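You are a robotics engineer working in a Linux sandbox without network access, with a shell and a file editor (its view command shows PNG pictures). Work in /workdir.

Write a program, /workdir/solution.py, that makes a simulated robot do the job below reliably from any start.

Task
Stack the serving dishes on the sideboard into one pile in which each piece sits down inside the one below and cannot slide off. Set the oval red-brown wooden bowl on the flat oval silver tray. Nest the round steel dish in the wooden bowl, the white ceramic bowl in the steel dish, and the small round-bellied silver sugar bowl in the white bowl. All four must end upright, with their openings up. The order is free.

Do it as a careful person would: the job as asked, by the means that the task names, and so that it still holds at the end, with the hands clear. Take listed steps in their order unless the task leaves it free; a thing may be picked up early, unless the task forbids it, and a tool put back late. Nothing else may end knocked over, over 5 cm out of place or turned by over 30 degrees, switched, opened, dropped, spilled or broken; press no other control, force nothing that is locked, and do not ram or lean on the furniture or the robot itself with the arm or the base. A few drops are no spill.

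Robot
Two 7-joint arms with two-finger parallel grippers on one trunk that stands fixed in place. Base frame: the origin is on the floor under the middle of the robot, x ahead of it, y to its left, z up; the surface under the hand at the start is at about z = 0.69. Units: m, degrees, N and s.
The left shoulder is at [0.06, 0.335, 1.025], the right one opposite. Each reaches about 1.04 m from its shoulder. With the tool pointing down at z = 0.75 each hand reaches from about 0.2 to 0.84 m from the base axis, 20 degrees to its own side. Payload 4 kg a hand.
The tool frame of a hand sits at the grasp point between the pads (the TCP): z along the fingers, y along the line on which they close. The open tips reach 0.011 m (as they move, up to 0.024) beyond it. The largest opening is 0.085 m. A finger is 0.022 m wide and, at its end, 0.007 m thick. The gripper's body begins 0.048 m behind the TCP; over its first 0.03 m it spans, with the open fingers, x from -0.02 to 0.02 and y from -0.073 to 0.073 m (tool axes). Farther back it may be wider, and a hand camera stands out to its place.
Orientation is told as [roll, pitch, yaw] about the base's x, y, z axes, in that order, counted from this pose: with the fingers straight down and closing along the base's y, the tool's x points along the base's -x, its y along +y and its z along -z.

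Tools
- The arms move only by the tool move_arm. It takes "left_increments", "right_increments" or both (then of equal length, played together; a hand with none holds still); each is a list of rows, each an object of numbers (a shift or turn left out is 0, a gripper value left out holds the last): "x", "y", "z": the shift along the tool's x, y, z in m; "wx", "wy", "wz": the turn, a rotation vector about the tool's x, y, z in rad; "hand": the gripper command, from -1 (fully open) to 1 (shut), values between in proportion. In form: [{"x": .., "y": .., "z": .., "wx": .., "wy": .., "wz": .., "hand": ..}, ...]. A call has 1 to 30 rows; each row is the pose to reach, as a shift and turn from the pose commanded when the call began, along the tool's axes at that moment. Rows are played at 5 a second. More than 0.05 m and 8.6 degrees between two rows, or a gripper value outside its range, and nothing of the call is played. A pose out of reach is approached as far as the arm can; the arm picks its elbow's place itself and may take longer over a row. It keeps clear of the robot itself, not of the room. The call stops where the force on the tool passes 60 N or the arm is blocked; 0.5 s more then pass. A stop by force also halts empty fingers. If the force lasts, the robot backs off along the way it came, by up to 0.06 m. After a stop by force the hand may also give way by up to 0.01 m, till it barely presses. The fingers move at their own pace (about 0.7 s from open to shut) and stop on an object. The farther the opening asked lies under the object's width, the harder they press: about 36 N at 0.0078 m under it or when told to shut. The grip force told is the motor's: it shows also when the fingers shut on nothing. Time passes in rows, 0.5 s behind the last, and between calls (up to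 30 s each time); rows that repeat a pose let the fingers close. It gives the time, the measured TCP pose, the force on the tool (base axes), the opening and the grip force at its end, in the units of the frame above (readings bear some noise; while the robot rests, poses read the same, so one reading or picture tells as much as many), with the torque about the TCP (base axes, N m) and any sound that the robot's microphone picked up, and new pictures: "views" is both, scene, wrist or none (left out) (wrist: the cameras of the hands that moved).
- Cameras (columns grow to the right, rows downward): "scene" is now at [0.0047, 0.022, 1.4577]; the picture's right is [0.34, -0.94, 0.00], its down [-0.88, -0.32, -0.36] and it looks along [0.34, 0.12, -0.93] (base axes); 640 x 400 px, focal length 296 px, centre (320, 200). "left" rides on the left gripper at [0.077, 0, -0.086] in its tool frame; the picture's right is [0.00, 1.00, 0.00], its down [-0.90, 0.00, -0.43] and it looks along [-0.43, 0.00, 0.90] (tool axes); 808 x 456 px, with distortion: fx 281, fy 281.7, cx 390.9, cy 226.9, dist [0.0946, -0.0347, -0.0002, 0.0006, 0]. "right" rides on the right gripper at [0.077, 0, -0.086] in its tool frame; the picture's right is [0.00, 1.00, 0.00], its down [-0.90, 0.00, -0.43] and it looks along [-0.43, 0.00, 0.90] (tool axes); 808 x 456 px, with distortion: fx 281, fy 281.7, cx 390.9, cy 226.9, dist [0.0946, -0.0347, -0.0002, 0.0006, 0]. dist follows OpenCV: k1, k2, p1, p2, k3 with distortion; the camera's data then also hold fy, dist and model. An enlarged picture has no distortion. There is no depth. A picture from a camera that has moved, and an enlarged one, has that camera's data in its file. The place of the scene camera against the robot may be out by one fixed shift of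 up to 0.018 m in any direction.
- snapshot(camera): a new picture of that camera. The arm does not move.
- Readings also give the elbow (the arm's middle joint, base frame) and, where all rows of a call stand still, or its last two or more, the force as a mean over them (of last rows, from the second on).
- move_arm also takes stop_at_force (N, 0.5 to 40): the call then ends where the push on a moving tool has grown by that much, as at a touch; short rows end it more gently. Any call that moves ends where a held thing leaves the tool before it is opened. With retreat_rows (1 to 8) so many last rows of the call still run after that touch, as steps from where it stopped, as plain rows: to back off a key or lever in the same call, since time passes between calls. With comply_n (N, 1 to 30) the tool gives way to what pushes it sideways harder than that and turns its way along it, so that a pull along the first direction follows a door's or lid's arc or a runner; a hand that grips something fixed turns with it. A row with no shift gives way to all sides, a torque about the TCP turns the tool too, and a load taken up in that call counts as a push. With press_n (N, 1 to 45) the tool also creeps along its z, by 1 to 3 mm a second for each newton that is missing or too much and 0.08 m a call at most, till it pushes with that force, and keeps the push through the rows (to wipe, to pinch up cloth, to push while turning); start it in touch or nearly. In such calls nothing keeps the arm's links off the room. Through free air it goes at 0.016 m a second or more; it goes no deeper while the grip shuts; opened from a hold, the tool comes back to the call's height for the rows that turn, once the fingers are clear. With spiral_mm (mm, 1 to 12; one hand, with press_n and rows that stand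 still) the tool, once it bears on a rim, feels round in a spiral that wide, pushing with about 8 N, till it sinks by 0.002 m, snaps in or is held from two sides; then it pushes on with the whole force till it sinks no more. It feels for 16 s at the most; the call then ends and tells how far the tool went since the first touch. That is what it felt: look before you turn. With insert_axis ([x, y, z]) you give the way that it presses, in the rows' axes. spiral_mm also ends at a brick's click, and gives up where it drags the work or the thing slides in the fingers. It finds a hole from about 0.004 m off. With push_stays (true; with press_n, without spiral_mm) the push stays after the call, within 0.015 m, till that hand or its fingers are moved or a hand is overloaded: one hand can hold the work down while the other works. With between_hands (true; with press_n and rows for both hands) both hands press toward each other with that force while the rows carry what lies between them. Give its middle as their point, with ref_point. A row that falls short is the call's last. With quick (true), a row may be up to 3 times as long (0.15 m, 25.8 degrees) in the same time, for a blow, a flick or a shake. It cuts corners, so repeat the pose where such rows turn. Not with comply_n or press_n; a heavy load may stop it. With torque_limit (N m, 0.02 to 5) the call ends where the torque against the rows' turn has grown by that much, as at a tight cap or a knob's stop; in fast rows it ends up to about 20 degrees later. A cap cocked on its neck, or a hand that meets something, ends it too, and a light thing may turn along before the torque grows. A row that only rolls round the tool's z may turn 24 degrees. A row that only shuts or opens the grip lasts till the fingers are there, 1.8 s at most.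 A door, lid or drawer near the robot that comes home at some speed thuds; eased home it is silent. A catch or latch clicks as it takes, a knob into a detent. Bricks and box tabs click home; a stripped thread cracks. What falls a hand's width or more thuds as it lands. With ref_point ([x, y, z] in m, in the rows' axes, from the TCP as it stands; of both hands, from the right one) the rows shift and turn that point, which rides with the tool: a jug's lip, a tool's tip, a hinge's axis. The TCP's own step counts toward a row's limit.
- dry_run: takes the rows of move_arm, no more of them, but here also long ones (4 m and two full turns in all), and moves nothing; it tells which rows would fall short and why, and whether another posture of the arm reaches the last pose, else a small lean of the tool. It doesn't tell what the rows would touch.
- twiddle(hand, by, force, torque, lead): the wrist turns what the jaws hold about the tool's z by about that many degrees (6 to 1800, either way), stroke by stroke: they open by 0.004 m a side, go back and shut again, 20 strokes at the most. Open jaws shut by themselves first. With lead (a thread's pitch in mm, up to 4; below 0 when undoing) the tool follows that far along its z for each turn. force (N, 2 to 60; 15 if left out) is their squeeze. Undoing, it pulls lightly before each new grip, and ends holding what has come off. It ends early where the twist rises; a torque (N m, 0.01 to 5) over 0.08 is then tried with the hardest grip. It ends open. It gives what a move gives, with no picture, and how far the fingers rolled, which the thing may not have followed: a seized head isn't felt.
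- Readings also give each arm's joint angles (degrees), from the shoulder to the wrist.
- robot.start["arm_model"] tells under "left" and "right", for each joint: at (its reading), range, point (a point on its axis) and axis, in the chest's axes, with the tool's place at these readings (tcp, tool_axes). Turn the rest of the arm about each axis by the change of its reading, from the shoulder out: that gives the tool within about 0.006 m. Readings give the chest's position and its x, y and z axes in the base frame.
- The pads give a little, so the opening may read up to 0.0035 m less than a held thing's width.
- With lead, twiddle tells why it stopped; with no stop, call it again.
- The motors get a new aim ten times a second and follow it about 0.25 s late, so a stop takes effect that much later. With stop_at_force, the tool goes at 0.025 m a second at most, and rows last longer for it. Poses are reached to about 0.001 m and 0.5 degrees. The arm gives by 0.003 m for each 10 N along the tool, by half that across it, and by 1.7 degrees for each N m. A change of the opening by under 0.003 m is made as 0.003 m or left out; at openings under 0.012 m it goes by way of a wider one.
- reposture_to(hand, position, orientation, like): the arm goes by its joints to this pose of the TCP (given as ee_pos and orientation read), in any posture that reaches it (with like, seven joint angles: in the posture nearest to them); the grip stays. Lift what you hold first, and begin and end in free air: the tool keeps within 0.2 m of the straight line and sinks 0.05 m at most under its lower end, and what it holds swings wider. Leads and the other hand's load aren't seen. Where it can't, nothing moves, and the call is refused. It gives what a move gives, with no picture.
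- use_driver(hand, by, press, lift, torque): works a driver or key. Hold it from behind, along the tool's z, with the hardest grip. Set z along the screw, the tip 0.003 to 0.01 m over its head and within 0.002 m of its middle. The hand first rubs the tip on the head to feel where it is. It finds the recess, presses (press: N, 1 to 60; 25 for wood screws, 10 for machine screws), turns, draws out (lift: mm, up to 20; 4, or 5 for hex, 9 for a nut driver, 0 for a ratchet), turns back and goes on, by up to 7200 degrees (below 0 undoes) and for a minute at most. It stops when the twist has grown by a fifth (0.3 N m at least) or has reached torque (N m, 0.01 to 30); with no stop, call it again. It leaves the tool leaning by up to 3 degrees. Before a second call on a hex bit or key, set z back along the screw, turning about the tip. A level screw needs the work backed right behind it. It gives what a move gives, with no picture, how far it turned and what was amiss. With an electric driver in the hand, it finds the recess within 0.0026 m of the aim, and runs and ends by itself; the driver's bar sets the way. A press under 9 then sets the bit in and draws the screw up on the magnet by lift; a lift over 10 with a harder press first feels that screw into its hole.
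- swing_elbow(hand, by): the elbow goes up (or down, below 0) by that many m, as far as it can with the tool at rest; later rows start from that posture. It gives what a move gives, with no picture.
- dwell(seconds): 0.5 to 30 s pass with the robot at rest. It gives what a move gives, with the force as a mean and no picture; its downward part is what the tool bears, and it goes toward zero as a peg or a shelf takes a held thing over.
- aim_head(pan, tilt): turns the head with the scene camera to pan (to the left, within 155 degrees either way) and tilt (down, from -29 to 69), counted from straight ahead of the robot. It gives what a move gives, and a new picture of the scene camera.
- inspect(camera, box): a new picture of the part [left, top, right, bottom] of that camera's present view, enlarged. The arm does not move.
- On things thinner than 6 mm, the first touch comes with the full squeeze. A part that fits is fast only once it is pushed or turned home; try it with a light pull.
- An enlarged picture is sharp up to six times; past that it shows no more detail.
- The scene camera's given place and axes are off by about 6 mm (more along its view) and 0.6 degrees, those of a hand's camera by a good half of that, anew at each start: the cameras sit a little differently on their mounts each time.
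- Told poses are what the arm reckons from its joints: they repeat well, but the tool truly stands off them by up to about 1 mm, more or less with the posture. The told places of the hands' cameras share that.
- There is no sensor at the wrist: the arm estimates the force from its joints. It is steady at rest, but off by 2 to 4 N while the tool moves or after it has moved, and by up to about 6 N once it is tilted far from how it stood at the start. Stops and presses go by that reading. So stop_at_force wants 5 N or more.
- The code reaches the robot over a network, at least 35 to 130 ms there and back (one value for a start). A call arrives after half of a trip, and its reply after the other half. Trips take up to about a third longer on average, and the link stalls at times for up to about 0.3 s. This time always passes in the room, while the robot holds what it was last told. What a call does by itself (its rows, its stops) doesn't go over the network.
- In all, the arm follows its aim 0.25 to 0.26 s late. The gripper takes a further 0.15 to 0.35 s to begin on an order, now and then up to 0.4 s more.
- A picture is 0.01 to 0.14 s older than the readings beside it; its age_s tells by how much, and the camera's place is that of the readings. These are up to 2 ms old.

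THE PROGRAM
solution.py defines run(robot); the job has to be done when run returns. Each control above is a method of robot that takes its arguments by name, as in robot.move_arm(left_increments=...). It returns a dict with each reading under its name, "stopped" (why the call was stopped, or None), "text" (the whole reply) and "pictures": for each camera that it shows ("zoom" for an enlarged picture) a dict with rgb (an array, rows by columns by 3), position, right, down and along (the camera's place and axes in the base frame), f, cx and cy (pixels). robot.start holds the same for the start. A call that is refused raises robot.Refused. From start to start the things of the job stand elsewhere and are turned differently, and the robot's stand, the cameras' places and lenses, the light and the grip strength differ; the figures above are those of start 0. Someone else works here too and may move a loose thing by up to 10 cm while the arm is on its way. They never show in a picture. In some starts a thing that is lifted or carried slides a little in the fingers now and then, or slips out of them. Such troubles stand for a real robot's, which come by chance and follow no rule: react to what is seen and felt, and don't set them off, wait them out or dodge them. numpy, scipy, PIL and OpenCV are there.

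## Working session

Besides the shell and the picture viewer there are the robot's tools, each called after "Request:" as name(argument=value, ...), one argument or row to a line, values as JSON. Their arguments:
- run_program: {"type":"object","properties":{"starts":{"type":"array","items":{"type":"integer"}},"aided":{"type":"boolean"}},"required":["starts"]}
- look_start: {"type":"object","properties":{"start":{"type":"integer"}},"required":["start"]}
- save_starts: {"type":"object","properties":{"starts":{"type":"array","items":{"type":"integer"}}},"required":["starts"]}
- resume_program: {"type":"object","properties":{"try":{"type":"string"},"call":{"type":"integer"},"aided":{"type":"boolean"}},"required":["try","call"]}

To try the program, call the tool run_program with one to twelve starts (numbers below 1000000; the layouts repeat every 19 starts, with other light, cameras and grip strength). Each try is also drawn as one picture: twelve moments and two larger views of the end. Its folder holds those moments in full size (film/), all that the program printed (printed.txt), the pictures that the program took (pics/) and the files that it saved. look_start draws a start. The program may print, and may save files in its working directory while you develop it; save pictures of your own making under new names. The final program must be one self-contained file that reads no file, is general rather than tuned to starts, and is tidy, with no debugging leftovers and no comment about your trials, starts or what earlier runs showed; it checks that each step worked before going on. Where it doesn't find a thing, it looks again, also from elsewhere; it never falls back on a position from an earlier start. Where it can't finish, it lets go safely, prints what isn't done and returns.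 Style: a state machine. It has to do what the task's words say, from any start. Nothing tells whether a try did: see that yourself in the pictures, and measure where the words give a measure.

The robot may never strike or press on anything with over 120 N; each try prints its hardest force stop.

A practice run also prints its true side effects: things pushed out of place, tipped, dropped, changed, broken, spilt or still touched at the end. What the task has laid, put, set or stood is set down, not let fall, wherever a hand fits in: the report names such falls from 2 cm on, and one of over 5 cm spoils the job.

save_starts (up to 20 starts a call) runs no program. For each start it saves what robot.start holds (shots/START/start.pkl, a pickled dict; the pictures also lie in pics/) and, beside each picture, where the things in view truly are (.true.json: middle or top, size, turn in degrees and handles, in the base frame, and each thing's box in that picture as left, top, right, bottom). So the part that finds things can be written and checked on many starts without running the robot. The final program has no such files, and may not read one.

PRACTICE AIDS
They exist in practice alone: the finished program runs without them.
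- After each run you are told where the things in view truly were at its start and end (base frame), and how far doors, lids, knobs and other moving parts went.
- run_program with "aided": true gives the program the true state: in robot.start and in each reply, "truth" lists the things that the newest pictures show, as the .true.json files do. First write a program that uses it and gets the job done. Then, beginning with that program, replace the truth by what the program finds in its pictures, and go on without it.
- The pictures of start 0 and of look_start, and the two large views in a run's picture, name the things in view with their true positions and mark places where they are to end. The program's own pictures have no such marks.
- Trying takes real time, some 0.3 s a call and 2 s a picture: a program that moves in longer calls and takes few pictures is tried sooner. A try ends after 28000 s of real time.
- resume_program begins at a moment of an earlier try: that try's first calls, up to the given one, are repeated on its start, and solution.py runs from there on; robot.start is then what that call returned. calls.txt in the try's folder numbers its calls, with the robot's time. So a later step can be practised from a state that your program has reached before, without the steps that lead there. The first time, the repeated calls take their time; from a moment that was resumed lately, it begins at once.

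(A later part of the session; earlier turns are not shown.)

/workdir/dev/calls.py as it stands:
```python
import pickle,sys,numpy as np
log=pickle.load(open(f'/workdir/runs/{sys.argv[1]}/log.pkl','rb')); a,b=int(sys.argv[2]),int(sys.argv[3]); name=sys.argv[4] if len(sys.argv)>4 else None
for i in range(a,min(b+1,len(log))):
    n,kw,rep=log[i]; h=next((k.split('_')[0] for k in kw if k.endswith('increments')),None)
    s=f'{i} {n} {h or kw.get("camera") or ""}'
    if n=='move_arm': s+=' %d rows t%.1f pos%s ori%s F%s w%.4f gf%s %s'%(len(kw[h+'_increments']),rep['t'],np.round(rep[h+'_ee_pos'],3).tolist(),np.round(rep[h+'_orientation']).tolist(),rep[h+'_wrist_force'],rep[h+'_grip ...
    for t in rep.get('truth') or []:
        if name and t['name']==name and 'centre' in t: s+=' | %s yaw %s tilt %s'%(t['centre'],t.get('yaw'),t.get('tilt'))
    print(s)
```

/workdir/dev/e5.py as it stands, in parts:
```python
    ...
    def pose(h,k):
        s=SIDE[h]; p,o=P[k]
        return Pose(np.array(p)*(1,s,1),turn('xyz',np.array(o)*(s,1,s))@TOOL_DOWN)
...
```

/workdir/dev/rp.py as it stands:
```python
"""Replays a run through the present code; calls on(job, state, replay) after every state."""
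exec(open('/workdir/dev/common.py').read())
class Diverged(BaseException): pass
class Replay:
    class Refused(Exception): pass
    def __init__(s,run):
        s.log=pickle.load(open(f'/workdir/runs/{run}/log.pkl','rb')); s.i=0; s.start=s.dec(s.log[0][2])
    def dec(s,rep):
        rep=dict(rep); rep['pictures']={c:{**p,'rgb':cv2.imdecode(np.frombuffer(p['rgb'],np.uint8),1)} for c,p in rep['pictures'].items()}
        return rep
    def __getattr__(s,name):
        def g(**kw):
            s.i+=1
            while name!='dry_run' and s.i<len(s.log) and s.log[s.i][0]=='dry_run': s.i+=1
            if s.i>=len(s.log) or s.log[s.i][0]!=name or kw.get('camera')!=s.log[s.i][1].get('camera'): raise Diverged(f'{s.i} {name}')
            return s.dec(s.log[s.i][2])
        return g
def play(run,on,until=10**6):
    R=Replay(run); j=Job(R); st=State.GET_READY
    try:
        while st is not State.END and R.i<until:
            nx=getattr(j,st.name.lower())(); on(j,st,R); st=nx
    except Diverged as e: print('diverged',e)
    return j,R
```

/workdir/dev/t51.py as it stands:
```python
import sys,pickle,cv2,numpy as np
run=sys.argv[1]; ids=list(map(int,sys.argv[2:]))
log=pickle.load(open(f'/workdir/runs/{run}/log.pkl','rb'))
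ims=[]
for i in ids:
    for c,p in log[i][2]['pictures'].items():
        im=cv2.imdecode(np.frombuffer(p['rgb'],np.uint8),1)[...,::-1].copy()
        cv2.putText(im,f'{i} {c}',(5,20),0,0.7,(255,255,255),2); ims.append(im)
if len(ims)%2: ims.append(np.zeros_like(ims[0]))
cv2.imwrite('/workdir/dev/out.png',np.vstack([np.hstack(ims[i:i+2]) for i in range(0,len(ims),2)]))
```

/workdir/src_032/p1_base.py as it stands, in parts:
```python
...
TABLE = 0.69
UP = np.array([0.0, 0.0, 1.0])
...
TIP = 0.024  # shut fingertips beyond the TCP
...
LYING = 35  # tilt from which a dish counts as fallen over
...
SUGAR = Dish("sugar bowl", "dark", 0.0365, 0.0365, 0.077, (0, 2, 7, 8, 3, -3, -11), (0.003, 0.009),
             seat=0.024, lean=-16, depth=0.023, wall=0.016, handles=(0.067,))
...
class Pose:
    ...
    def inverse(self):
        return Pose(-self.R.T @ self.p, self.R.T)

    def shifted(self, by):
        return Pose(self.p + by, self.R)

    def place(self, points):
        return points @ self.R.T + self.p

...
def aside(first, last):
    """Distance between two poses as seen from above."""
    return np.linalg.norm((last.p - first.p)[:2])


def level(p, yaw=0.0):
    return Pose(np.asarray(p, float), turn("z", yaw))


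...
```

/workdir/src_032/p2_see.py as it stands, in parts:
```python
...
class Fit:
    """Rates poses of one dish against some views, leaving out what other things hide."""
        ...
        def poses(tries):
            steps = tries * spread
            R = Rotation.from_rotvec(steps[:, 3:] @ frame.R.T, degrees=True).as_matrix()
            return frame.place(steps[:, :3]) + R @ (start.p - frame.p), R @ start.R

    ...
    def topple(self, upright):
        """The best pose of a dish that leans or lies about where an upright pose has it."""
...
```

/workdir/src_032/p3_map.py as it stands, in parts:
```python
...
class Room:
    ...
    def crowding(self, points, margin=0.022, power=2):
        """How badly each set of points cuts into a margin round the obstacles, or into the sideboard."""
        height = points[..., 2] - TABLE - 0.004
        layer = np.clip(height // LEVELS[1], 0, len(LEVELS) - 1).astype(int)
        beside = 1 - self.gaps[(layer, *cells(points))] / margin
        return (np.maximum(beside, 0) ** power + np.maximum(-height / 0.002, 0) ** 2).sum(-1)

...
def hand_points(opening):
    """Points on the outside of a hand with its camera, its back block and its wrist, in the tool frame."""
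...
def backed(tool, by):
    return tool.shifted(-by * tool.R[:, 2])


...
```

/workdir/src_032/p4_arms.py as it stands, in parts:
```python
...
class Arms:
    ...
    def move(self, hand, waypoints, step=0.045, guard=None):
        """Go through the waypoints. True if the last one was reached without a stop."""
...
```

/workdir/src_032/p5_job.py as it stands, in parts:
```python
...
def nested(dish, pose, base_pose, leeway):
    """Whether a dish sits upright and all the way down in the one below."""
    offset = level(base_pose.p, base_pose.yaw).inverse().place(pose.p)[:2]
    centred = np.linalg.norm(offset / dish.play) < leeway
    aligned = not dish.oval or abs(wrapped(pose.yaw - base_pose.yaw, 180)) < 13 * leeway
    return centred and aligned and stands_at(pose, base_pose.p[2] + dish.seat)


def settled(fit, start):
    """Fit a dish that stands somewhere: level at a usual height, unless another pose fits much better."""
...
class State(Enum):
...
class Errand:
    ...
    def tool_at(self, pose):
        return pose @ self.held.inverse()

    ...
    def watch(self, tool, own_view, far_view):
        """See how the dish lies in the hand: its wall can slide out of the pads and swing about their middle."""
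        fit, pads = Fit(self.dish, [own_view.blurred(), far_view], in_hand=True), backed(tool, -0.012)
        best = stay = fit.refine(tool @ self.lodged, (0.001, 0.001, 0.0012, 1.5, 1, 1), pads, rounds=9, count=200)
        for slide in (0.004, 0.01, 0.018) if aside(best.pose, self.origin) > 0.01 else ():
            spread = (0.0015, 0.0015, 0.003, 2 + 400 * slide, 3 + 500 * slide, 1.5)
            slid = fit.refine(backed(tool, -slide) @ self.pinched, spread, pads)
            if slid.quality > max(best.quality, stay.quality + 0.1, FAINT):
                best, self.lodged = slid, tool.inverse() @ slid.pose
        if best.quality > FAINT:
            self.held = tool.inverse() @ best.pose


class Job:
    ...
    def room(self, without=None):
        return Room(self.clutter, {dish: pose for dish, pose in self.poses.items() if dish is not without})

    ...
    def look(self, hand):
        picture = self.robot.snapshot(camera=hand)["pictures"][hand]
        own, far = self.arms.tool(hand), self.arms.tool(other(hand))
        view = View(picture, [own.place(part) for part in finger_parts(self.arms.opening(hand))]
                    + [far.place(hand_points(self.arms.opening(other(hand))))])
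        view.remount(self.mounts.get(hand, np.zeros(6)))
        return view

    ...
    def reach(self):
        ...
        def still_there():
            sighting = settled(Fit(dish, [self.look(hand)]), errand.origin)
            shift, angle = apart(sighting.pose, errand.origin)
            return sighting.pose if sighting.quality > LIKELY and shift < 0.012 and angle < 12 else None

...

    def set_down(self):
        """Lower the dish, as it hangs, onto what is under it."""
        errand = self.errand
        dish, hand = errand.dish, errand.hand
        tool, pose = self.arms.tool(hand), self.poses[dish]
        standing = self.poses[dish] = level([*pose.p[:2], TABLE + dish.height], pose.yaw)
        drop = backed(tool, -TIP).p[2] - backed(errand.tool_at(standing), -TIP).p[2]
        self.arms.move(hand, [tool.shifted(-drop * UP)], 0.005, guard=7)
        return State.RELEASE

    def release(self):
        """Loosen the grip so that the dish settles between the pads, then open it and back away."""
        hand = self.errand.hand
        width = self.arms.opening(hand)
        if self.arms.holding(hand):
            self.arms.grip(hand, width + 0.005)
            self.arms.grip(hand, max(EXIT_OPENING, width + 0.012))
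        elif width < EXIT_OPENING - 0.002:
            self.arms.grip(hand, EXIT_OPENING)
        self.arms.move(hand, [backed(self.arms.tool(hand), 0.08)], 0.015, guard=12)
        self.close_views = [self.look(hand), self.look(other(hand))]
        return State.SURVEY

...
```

View /workdir/runs/032_start96/film.png

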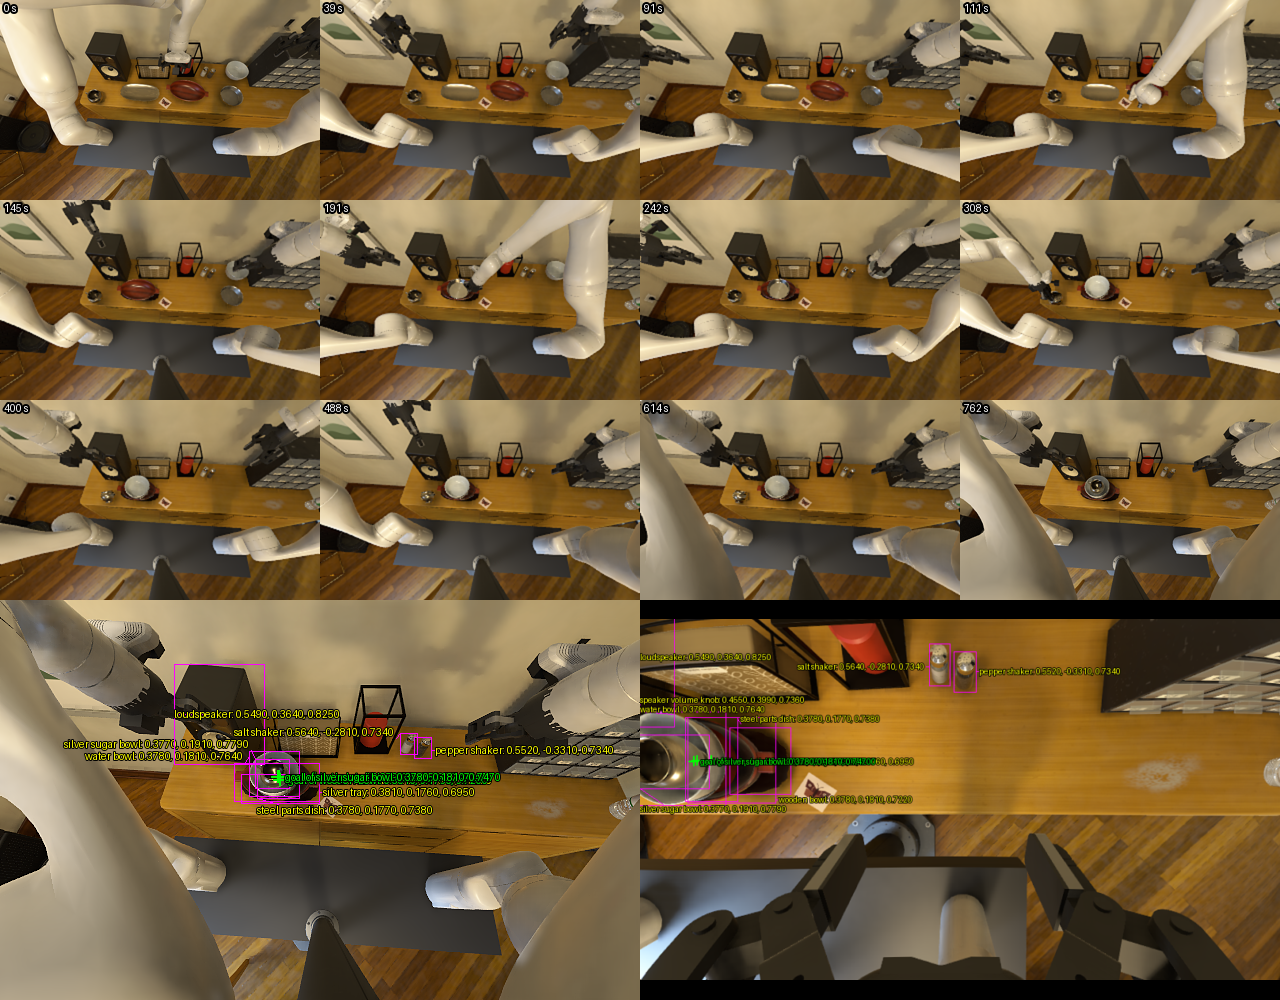

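```bash
cd /workdir && python dev/calls.py 032_start96 130 150 | cut -c1-200; python dev/t51.py 032_start96 132 134 138 139 140 141 146 147
```

```text
130 move_arm left 3 rows t296.9 pos[0.42, 0.301, 1.1] ori[0.0, -0.0, 127.0] F[-0.1, -0.3, 0.8] w0.0364 gf0.0 
131 move_arm left 13 rows t300.1 pos[0.291, 0.453, 0.826] ori[16.0, 0.0, 108.0] F[2.1, -0.6, 1.9] w0.0364 gf0.0 
132 snapshot left
133 move_arm left 16 rows t304.3 pos[0.275, 0.448, 0.768] ori[16.0, 0.0, 108.0] F[2.3, -0.4, 1.7] w0.0364 gf0.0 
134 snapshot left
135 move_arm left 3 rows t306.2 pos[0.275, 0.448, 0.768] ori[16.0, 0.0, 108.0] F[1.9, -0.3, 0.9] w0.0101 gf37.7 
136 move_arm left 4 rows t307.6 pos[0.276, 0.448, 0.794] ori[16.0, 0.0, 108.0] F[2.9, 0.7, 1.6] w0.0079 gf37.3 
137 snapshot left
138 snapshot right
139 move_arm left 8 rows t310.8 pos[0.301, 0.345, 0.851] ori[16.0, 0.0, 107.0] F[1.3, 1.1, -1.5] w0.0050 gf36.1 
140 snapshot left
141 snapshot right
142 move_arm left 21 rows t315.5 pos[0.301, 0.346, 0.801] ori[16.0, 0.0, 107.0] F[1.3, -0.4, 2.5] w0.0050 gf36.4 stopped in row 16 (left hand): the force on the tool changed
143 move_arm left 3 rows t317.3 pos[0.301, 0.346, 0.801] ori[16.0, 0.0, 107.0] F[1.7, -0.7, 0.6] w0.0101 gf0.0 
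144 move_arm left 3 rows t319.2 pos[0.301, 0.346, 0.801] ori[16.0, 0.0, 107.0] F[1.7, -0.7, 0.6] w0.0220 gf0.3 
145 move_arm left 9 rows t323.2 pos[0.322, 0.352, 0.877] ori[16.0, 0.0, 107.0] F[0.1, -0.9, -0.9] w0.0220 gf0.0 
146 snapshot left
147 snapshot right
148 move_arm left 10 rows t326.3 pos[0.42, 0.3, 1.1] ori[0.0, -0.0, 127.0] F[-0.6, 0.1, -0.7] w0.0220 gf0.0 
149 move_arm left 12 rows t329.3 pos[0.31, 0.299, 1.09] ori[-0.0, 20.0, -180.0] F[0.3, 0.5, -1.4] w0.0220 gf0.1 
150 move_arm left 3 rows t331.4 pos[0.31, 0.3, 1.09] ori[-0.0, 20.0, -180.0] F[1.2, 0.4, -1.2] w0.0850 gf0.1 
```

View /workdir/dev/out.png

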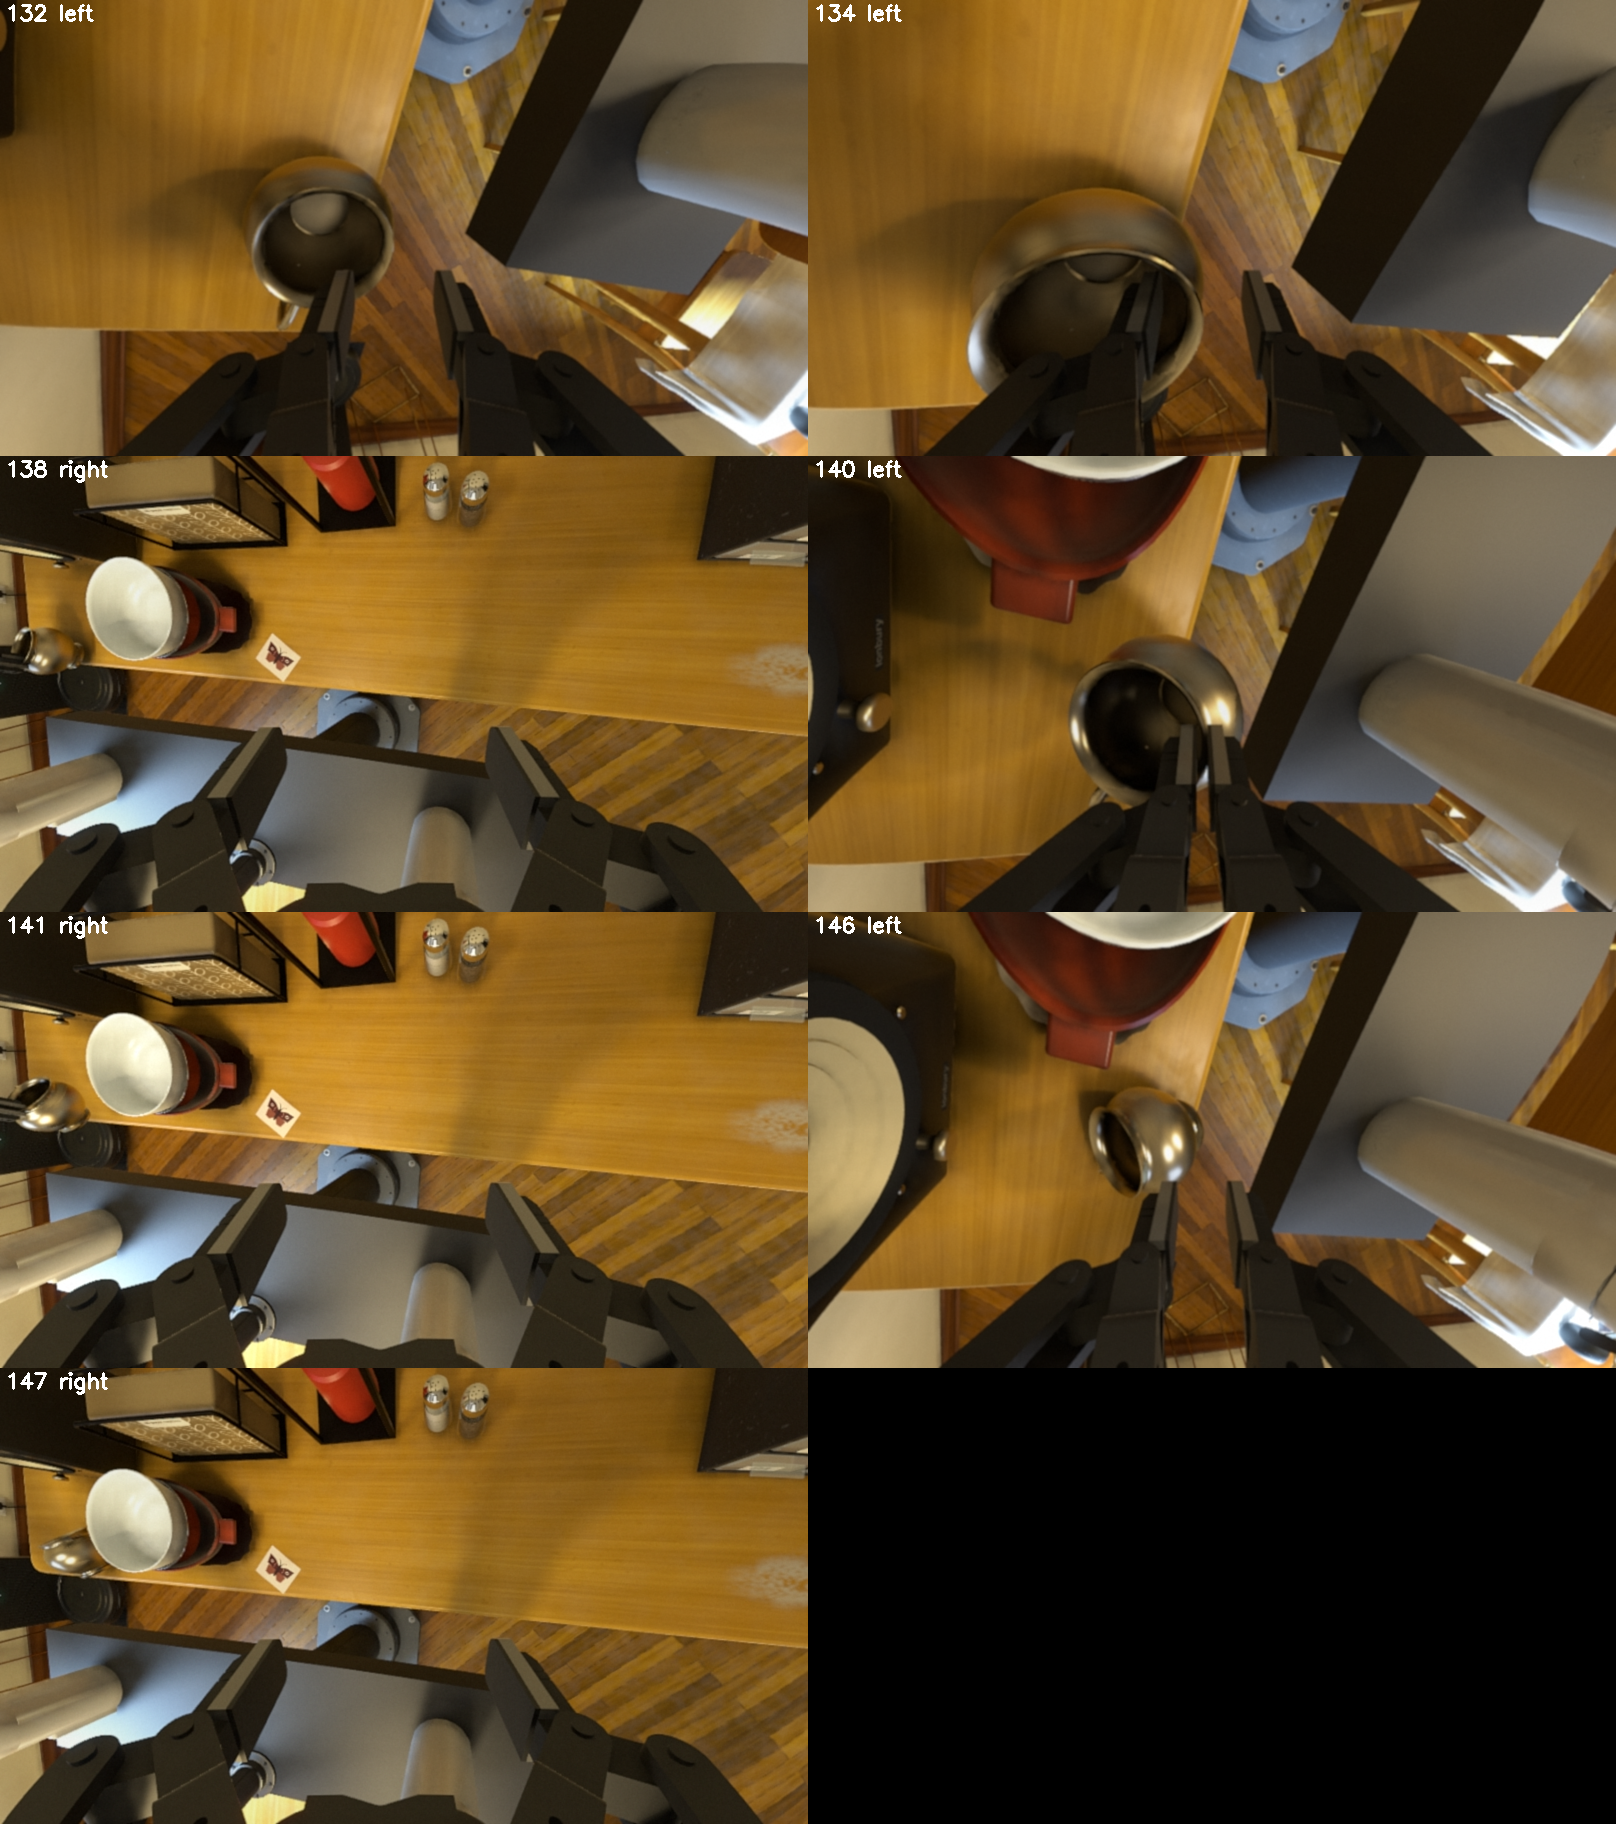

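```bash
cd /workdir && cat dev/common.py | head -30; cat dev/build.sh; grep -h "CARRY  HELD" runs/03[012]_start*/trace.txt | awk '{split($5,a,"/"); if (a[1] !~ /,/) print a[1]}' | sort -n | head -20 | tr '\n' ' '; echo; grep -H "CARRY  HELD 0.[0-6][0-9]/" runs/0[23]*/trace.txt | cut -c1-200
```

```text
import sys,pickle,glob,time; sys.path.insert(0,'/workdir/dev')
exec(''.join(open(f).read() for f in sorted(glob.glob('/workdir/src/p*_*.py'))))
import ov
T=pickle.load(open('/workdir/dev/truth19.pkl','rb'))
TN={TRAY:'silver tray',WOOD:'wooden bowl',STEEL:'steel parts dish',WHITE:'water bowl',SUGAR:'silver sugar bowl'}
def true_pose(d,t):
    c=np.array(t['centre'],float); yaw=t['yaw']
    if d is SUGAR: c[:2]-=0.0105*np.array([np.cos(np.radians(yaw)),np.sin(np.radians(yaw))])
    c[2]+=d.height/2
    return level(c,yaw)
def shots(run):
    """(call index, hand, picture, tool pose, opening, truth) for each hand picture of a run"""
    log=pickle.load(open(f'/workdir/runs/{run}/log.pkl','rb')); rd={}; out=[]
    for i,(name,kw,rep) in enumerate(log):
        rd.update(rep)
        for h,p in rep['pictures'].items():
            if h in SIDE and i:
                p=dict(p); p['rgb']=cv2.imdecode(np.frombuffer(p['rgb'],np.uint8),1)
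                out.append((i,h,p,Pose(np.array(rd[h+'_ee_pos']),turn('xyz',rd[h+'_orientation'])@TOOL_DOWN),rd[h+'_grip_width'],{t['name']:t for t in rep.get('truth') or [] if 'centre' in t}))
    return out
def show(v,items=(),mask=True):
    im=np.clip(np.exp(unpacked(v.tones)*1.6+4.1)-12,0,255).astype(np.uint8)
    if mask:
        cs,_=cv2.findContours((v.clear<200).astype(np.uint8),cv2.RETR_LIST,cv2.CHAIN_APPROX_NONE); cv2.drawContours(im,cs,-1,(0,0,255),1)
    for d,pose,col in items:
        for p in v.project(pose.place(d.rim(0,60))): cv2.circle(im,(int(p[0]*16),int(p[1]*16)),12,col,-1,cv2.LINE_AA,4)
    return im
def sweep(run,n=5):
    S=shots(run); out=[]; M={}
    for h in ('right','left'):
#!/bin/bash
cd /workdir; cat src/p[1-5]_*.py > solution.py; [ "$1" = final ] || cat dev/hook.py >> solution.py; [ "$1" = fault ] && cat dev/fault.py >> solution.py; python3 -c "import ast;ast.parse(open('/workdir/solution.py').read())"; wc -l solution.py
0.11 0.26 0.55 0.77 0.77 0.83 0.83 0.84 0.88 0.89 0.89 0.89 0.90 0.90 0.91 0.92 0.92 0.93 0.93 0.97 
runs/024_start41/trace.txt: 39 664s CARRY  HELD 0.40/1.4 e6,-16,10 t54/60 y61 lean16 pitch-47 deep9 | white 1.04/1.0 0.60/1.1 0.71/0.8 0.43/1.2 1.05/1.0 T1.15/1.1 T1.20/1.0 e1,-3,-1 t0/3
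runs/025_start43/trace.txt: 39 656s CARRY  HELD 0.52/1.6 e-4,-5,3 t59/61 y76 lean16 pitch-24 deep18 | white 1.28/1.0 e-1,5,3 t0/4
runs/026_start50/trace.txt:152 720s CARRY  HELD 0.60/1.1 e-2,-3,5 t55/57 y-52 lean18 pitch-23 deep19
runs/029_start46/trace.txt:339 803s CARRY  HELD 0.56/1.3 e-4,6,-4 t68/72 y83 lean16 pitch25 deep18 | **MOVED@339 speaker volume knob [0.455, 0.398, 0.736]->[0.462, 0.368, 0.736] yaw None->None tilt No
runs/029_start47/trace.txt:211 494s CARRY  HELD 0.69/1.3 e3,2,7 t61/60 y63 lean15 pitch-0 deep20
runs/029_start48/trace.txt:402 962s CARRY  HELD 0.54/1.7 e1,7,-3 t55/56 y-147 lean14 pitch-25 deep17
runs/032_start96/trace.txt:139 311s CARRY  HELD 0.26/1.0 [0.309 0.458 0.793] t0 lean16 pitch0 deep22 | white 1.56/1.0 [0.378 0.187 0.790] t0
runs/032_start96/trace.txt:241 599s CARRY  HELD 0.11/1.1 [0.353 0.386 0.783] t39 lean16 pitch-24 deep18 | !!@241  row 7 (left hand): the held thing left the tool; the commanded p
runs/032_start96/trace.txt:265 667s CARRY  HELD 0.55/1.3 [0.347 0.421 0.778] t57 lean19 pitch-47 deep10
```

```bash
cd /workdir && grep -H -B2 -A4 "sugar bowl needs a new grip" runs/0[123]*/trace.txt | cut -c6-230 | head -120
```

```text
022_start40/trace.txt-136 913s CARRY  HELD 1.27/1.2 e2,4,5 t26/17 y18 lean11 pitch1 deep21
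022_start40/trace.txt-139 924s CARRY  HELD 0.46,0.71,0.84,0.65/1.1 e2,-5,-4 t28/17 y20 lean11 pitch-27 deep12
022_start40/trace.txt:141 924s CARRY  HELD 0.93,1.82,1.84,1.63/0.8 e2,9,-3 t21/11 y20 lean19 pitch-8 deep9 | >>> The sugar bowl needs a new grip.
022_start40/trace.txt-142 927s SET_DOWN w0.0096 Fz-0
022_start40/trace.txt-156 953s SURVEY sugar 1.16/3.0 e2,0,-1 y-0 | white 1.36/2.5 e0,0,-3 t0/1 | steel  e0,0,0 t0/5 | wood c0.67 c0.66 e0,0,0 y0 | tray c1.05 c0.92 e0,0,0
022_start40/trace.txt-159 963s CHOOSE right sugar->white side 110->113 yaw 20->23
022_start40/trace.txt-164 976s REACH  1.42/0.8 e2,0,-1 y-0 | 1.37/0.7 e1,1,-1 y-0

032_start96/trace.txt-136 308s GRIP   w0.0079 Fz2
032_start96/trace.txt-139 311s CARRY  HELD 0.26/1.0 [0.309 0.458 0.793] t0 lean16 pitch0 deep22 | white 1.56/1.0 [0.378 0.187 0.790] t0
032_start96/trace.txt:141 311s CARRY  HELD 0.29,0.43,0.41,1.01/1.0 [0.322 0.353 0.817] t33 lean-15 pitch11 deep5 | >>> The sugar bowl needs a new grip.
032_start96/trace.txt-142 316s SET_DOWN !!@142  row 16 (left hand): the force on the tool changed by as much as  | w0.0050 Fz2
032_start96/trace.txt-154 337s SURVEY sugar 0.60/3.0 0.60/3.1 0.40/3.0 0.36/4.0 0.53/3.0 T0.68/2.8 T0.86/2.9 T0.72/3.0 T0.71/3.2 T0.75/2.7 T0.71/3.1 NONE | white 1.50/2.7 [0.378 0.182 0.790] t0 | steel  [0.378 0.182 0.759] t0
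032_start96/trace.txt-180 405s SWEEP  sugar 0.86/5.2 0.38/6.2 0.42/4.0 0.41/7.0 0.33/4.9 T1.14/5.0 T0.61/6.9 T0.52/6.5 T0.48/6.5 T0.93/1.1 T0.58/2.8 [0.354 0.387 0.759] t45 | white 1.43/6.0 [0.379 0.180 0.790] t0 | steel  [0.
032_start96/trace.txt-184 444s CHOOSE >>> The sugar bowl has to go to a free spot first. | left sugar->None side -159->-162 yaw 151->127

032_start96/trace.txt-265 667s CARRY  HELD 0.55/1.3 [0.347 0.421 0.778] t57 lean19 pitch-47 deep10
032_start96/trace.txt-268 670s CARRY  HELD 0.37,0.71,0.74,0.72/1.3 [0.317 0.439 0.789] t13 lean6 pitch-53 deep-0
032_start96/trace.txt:270 670s CARRY  HELD 0.69,0.60,0.80,0.81/1.5 [0.313 0.425 0.803] t3 lean3 pitch-51 deep-3 | >>> The sugar bowl needs a new grip.
032_start96/trace.txt-271 674s SET_DOWN w0.0058 Fz-1
032_start96/trace.txt-286 708s SURVEY sugar 1.44/3.0 [0.309 0.419 0.767] t0 | white 1.45/2.7 [0.379 0.179 0.790] t0 | steel  [0.379 0.179 0.759] t0 | wood c0.78 c0.64 [0.379 0.179 0.748] t0 | tray c1.22 c1.23 [0.382 0.176 0.7
032_start96/trace.txt-289 716s CHOOSE left sugar->white side -156->-150 yaw 114->120
032_start96/trace.txt-294 725s REACH  2.01/0.9 [0.307 0.422 0.767] t0 | 1.64/0.8 [0.307 0.423 0.767] t0
```

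```bash
cd /workdir && python - <<'EOF'
import re
p='src/p5_job.py'; s=open(p).read()
s=s.replace("< 13 * leeway","< 8 * leeway")
s=s.replace("""        for slide in (0.004, 0.01, 0.018) if aside(best.pose, self.origin) > 0.01 else ():
""","""        still_lying = self.origin.tilt > LYING and aside(best.pose, self.origin) < 0.01
        for slide in () if still_lying else (0.004, 0.01, 0.018):
""")
s=s.replace("""            sighting = settled(Fit(dish, [self.look(hand)]), errand.origin)
            shift""","""            self.close_views = [self.look(hand)]
            sighting = settled(Fit(dish, self.close_views), errand.origin)
            shift""")
open(p,'w').write(s)
EOF
cat > dev/t52.py <<'EOF'
import sys
exec(open('/workdir/dev/rp.py').read())
ref0=Fit.refine; qs=[]
def ref(s,*a,**k):
    r=ref0(s,*a,**k); qs.append((s.dish,r)); return r
Fit.refine=ref
def on(j,st,R):
    if R.i>125:
        e=j.errand; h=e.held; up=h.R[:,2]
        p=j.poses[SUGAR]
        print(R.i,st.name,np.round(p.p,3),'t%.0f'%p.tilt,'lean%.0f pitch%.0f deep%.0f'%(np.degrees(np.arcsin(up[1]*np.sign(h.p[1])*-1)),np.degrees(np.arcsin(up[0])),-h.inverse().place(UP*TIP)[2]*1e3),e.loose,['%.2f t%.0f'%(r.quality,r.pose.tilt) for d,r in qs if d is SUGAR][:6],flush=True)
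    qs.clear()
play(sys.argv[1],on,int(sys.argv[2]))
EOF
python dev/t52.py 032_start96 141; python dev/t51.py 032_start96 137 138 188 203 218 236
```

```text
126 SURVEY [0.308 0.459 0.767] t0 lean-14 pitch1 deep23 False ['1.62 t0']
129 CHOOSE [0.308 0.459 0.767] t0 lean16 pitch0 deep22 False []
134 REACH [0.308 0.459 0.767] t0 lean16 pitch0 deep22 False ['1.88 t0', '1.63 t0']
136 GRIP [0.308 0.459 0.767] t0 lean16 pitch0 deep22 False []
The sugar bowl needs a new grip.
138 CARRY [0.3   0.456 0.763] t18 lean3 pitch-13 deep-0 True ['0.26 t1', '0.47 t6', '0.80 t23', '0.86 t18']
139 SET_DOWN [0.3   0.456 0.767] t0 lean3 pitch-13 deep-0 True []
diverged 140 move_arm
```

View /workdir/dev/out.png

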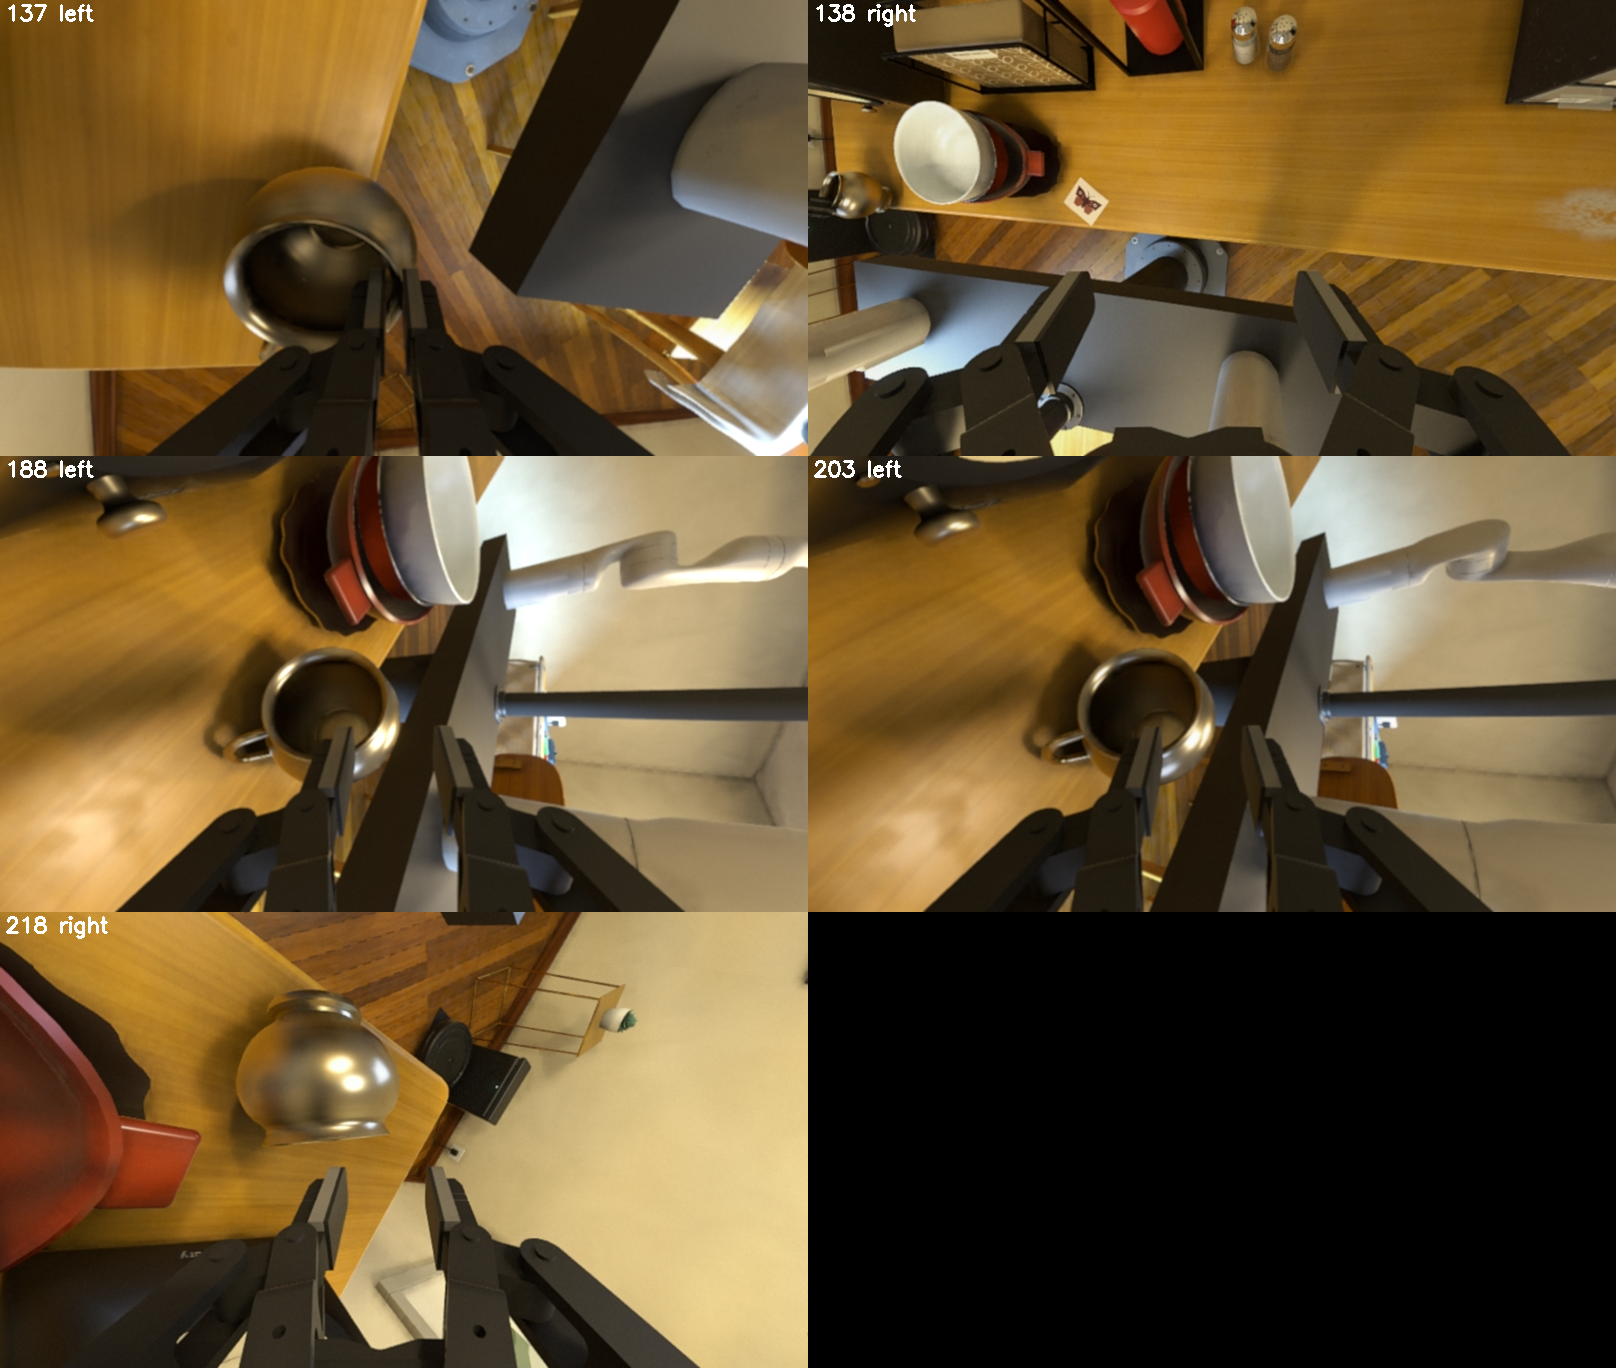

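```bash
cd /workdir && python - <<'EOF'
p='src/p5_job.py'; s=open(p).read()
old=s[s.index('    def set_down(self):'):s.index('    def release(self):')]
new='''    def set_down(self):
        """Lower the dish onto what is under it: as it hangs, or turned upright first if it is tall enough to topple."""
        errand = self.errand
        dish, hand, pose = errand.dish, errand.hand, self.poses[errand.dish]
        standing = self.poses[dish] = level([*pose.p[:2], TABLE + dish.height], pose.yaw)
        upright = errand.tool_at(standing.shifted(max(pose.p[2] - standing.p[2], 0.01) * UP))
        if dish.height > dish.b and not self.room(dish).crowding(upright.place(hand_points(0.01))):
            self.arms.move(hand, [upright], 0.01, guard=12)
        tool = self.arms.tool(hand)
        drop = backed(tool, -TIP).p[2] - backed(errand.tool_at(standing), -TIP).p[2]
        self.arms.move(hand, [tool.shifted(-drop * UP)], 0.005, guard=7)
        return State.RELEASE

'''
s=s.replace(old,new); open(p,'w').write(s)
# variant: run-032 code with the close look alone
import os,shutil
shutil.rmtree('/tmp/srcv',ignore_errors=True); shutil.copytree('src_032','/tmp/srcv')
q='/tmp/srcv/p5_job.py'; s=open(q).read()
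s=s.replace("""            sighting = settled(Fit(dish, [self.look(hand)]), errand.origin)
            shift""","""            self.close_views = [self.look(hand)]
            sighting = settled(Fit(dish, self.close_views), errand.origin)
            shift""")
open(q,'w').write(s)
EOF
awk 'length>120' src/*.py
sed -i "s#glob.glob('/workdir/src/p\*_\*.py')#glob.glob(__import__('os').environ.get('SRC','/workdir/src')+'/p*_*.py')#" dev/common.py; head -2 dev/common.py
SRC=/tmp/srcv python dev/t52.py 032_start96 196
```

```text
import sys,pickle,glob,time; sys.path.insert(0,'/workdir/dev')
exec(''.join(open(f).read() for f in sorted(glob.glob(__import__('os').environ.get('SRC','/workdir/src')+'/p*_*.py'))))
126 SURVEY [0.308 0.459 0.767] t0 lean-14 pitch1 deep23 False ['1.62 t0']
129 CHOOSE [0.308 0.459 0.767] t0 lean16 pitch0 deep22 False []
134 REACH [0.308 0.459 0.767] t0 lean16 pitch0 deep22 False ['1.88 t0', '1.63 t0']
136 GRIP [0.308 0.459 0.767] t0 lean16 pitch0 deep22 False []
139 CARRY [0.309 0.458 0.793] t0 lean16 pitch0 deep22 False ['0.26 t1']
The sugar bowl needs a new grip.
141 CARRY [0.322 0.353 0.817] t33 lean-15 pitch11 deep5 True ['0.29 t1', '0.43 t8', '0.41 t1', '1.01 t33']
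142 SET_DOWN [0.322 0.353 0.767] t0 lean-15 pitch11 deep5 True []
147 RELEASE [0.322 0.353 0.767] t0 lean-15 pitch11 deep5 True []
154 SURVEY [0.322 0.353 0.767] t0 lean-15 pitch11 deep5 True ['0.60 t0', '0.63 t8', '0.60 t0', '0.60 t3', '0.40 t0', '0.47 t7']
160 GET_READY [0.322 0.353 0.767] t0 lean-15 pitch11 deep5 True []
180 SWEEP [0.354 0.387 0.759] t45 lean-15 pitch11 deep5 True ['0.86 t0', '0.97 t9', '0.38 t0', '0.45 t7', '0.42 t0', '0.45 t2']
The sugar bowl has to go to a free spot first.
184 CHOOSE [0.354 0.387 0.759] t45 lean16 pitch47 deep9 False []
The sugar bowl isn't where it was.
188 REACH [0.354 0.387 0.759] t45 lean16 pitch47 deep9 False ['2.07 t49']
196 SURVEY [0.348 0.386 0.751] t60 lean16 pitch47 deep9 False ['1.65 t60']
```

```bash
cd /workdir && dev/build.sh
```

```text
1404 solution.py
```

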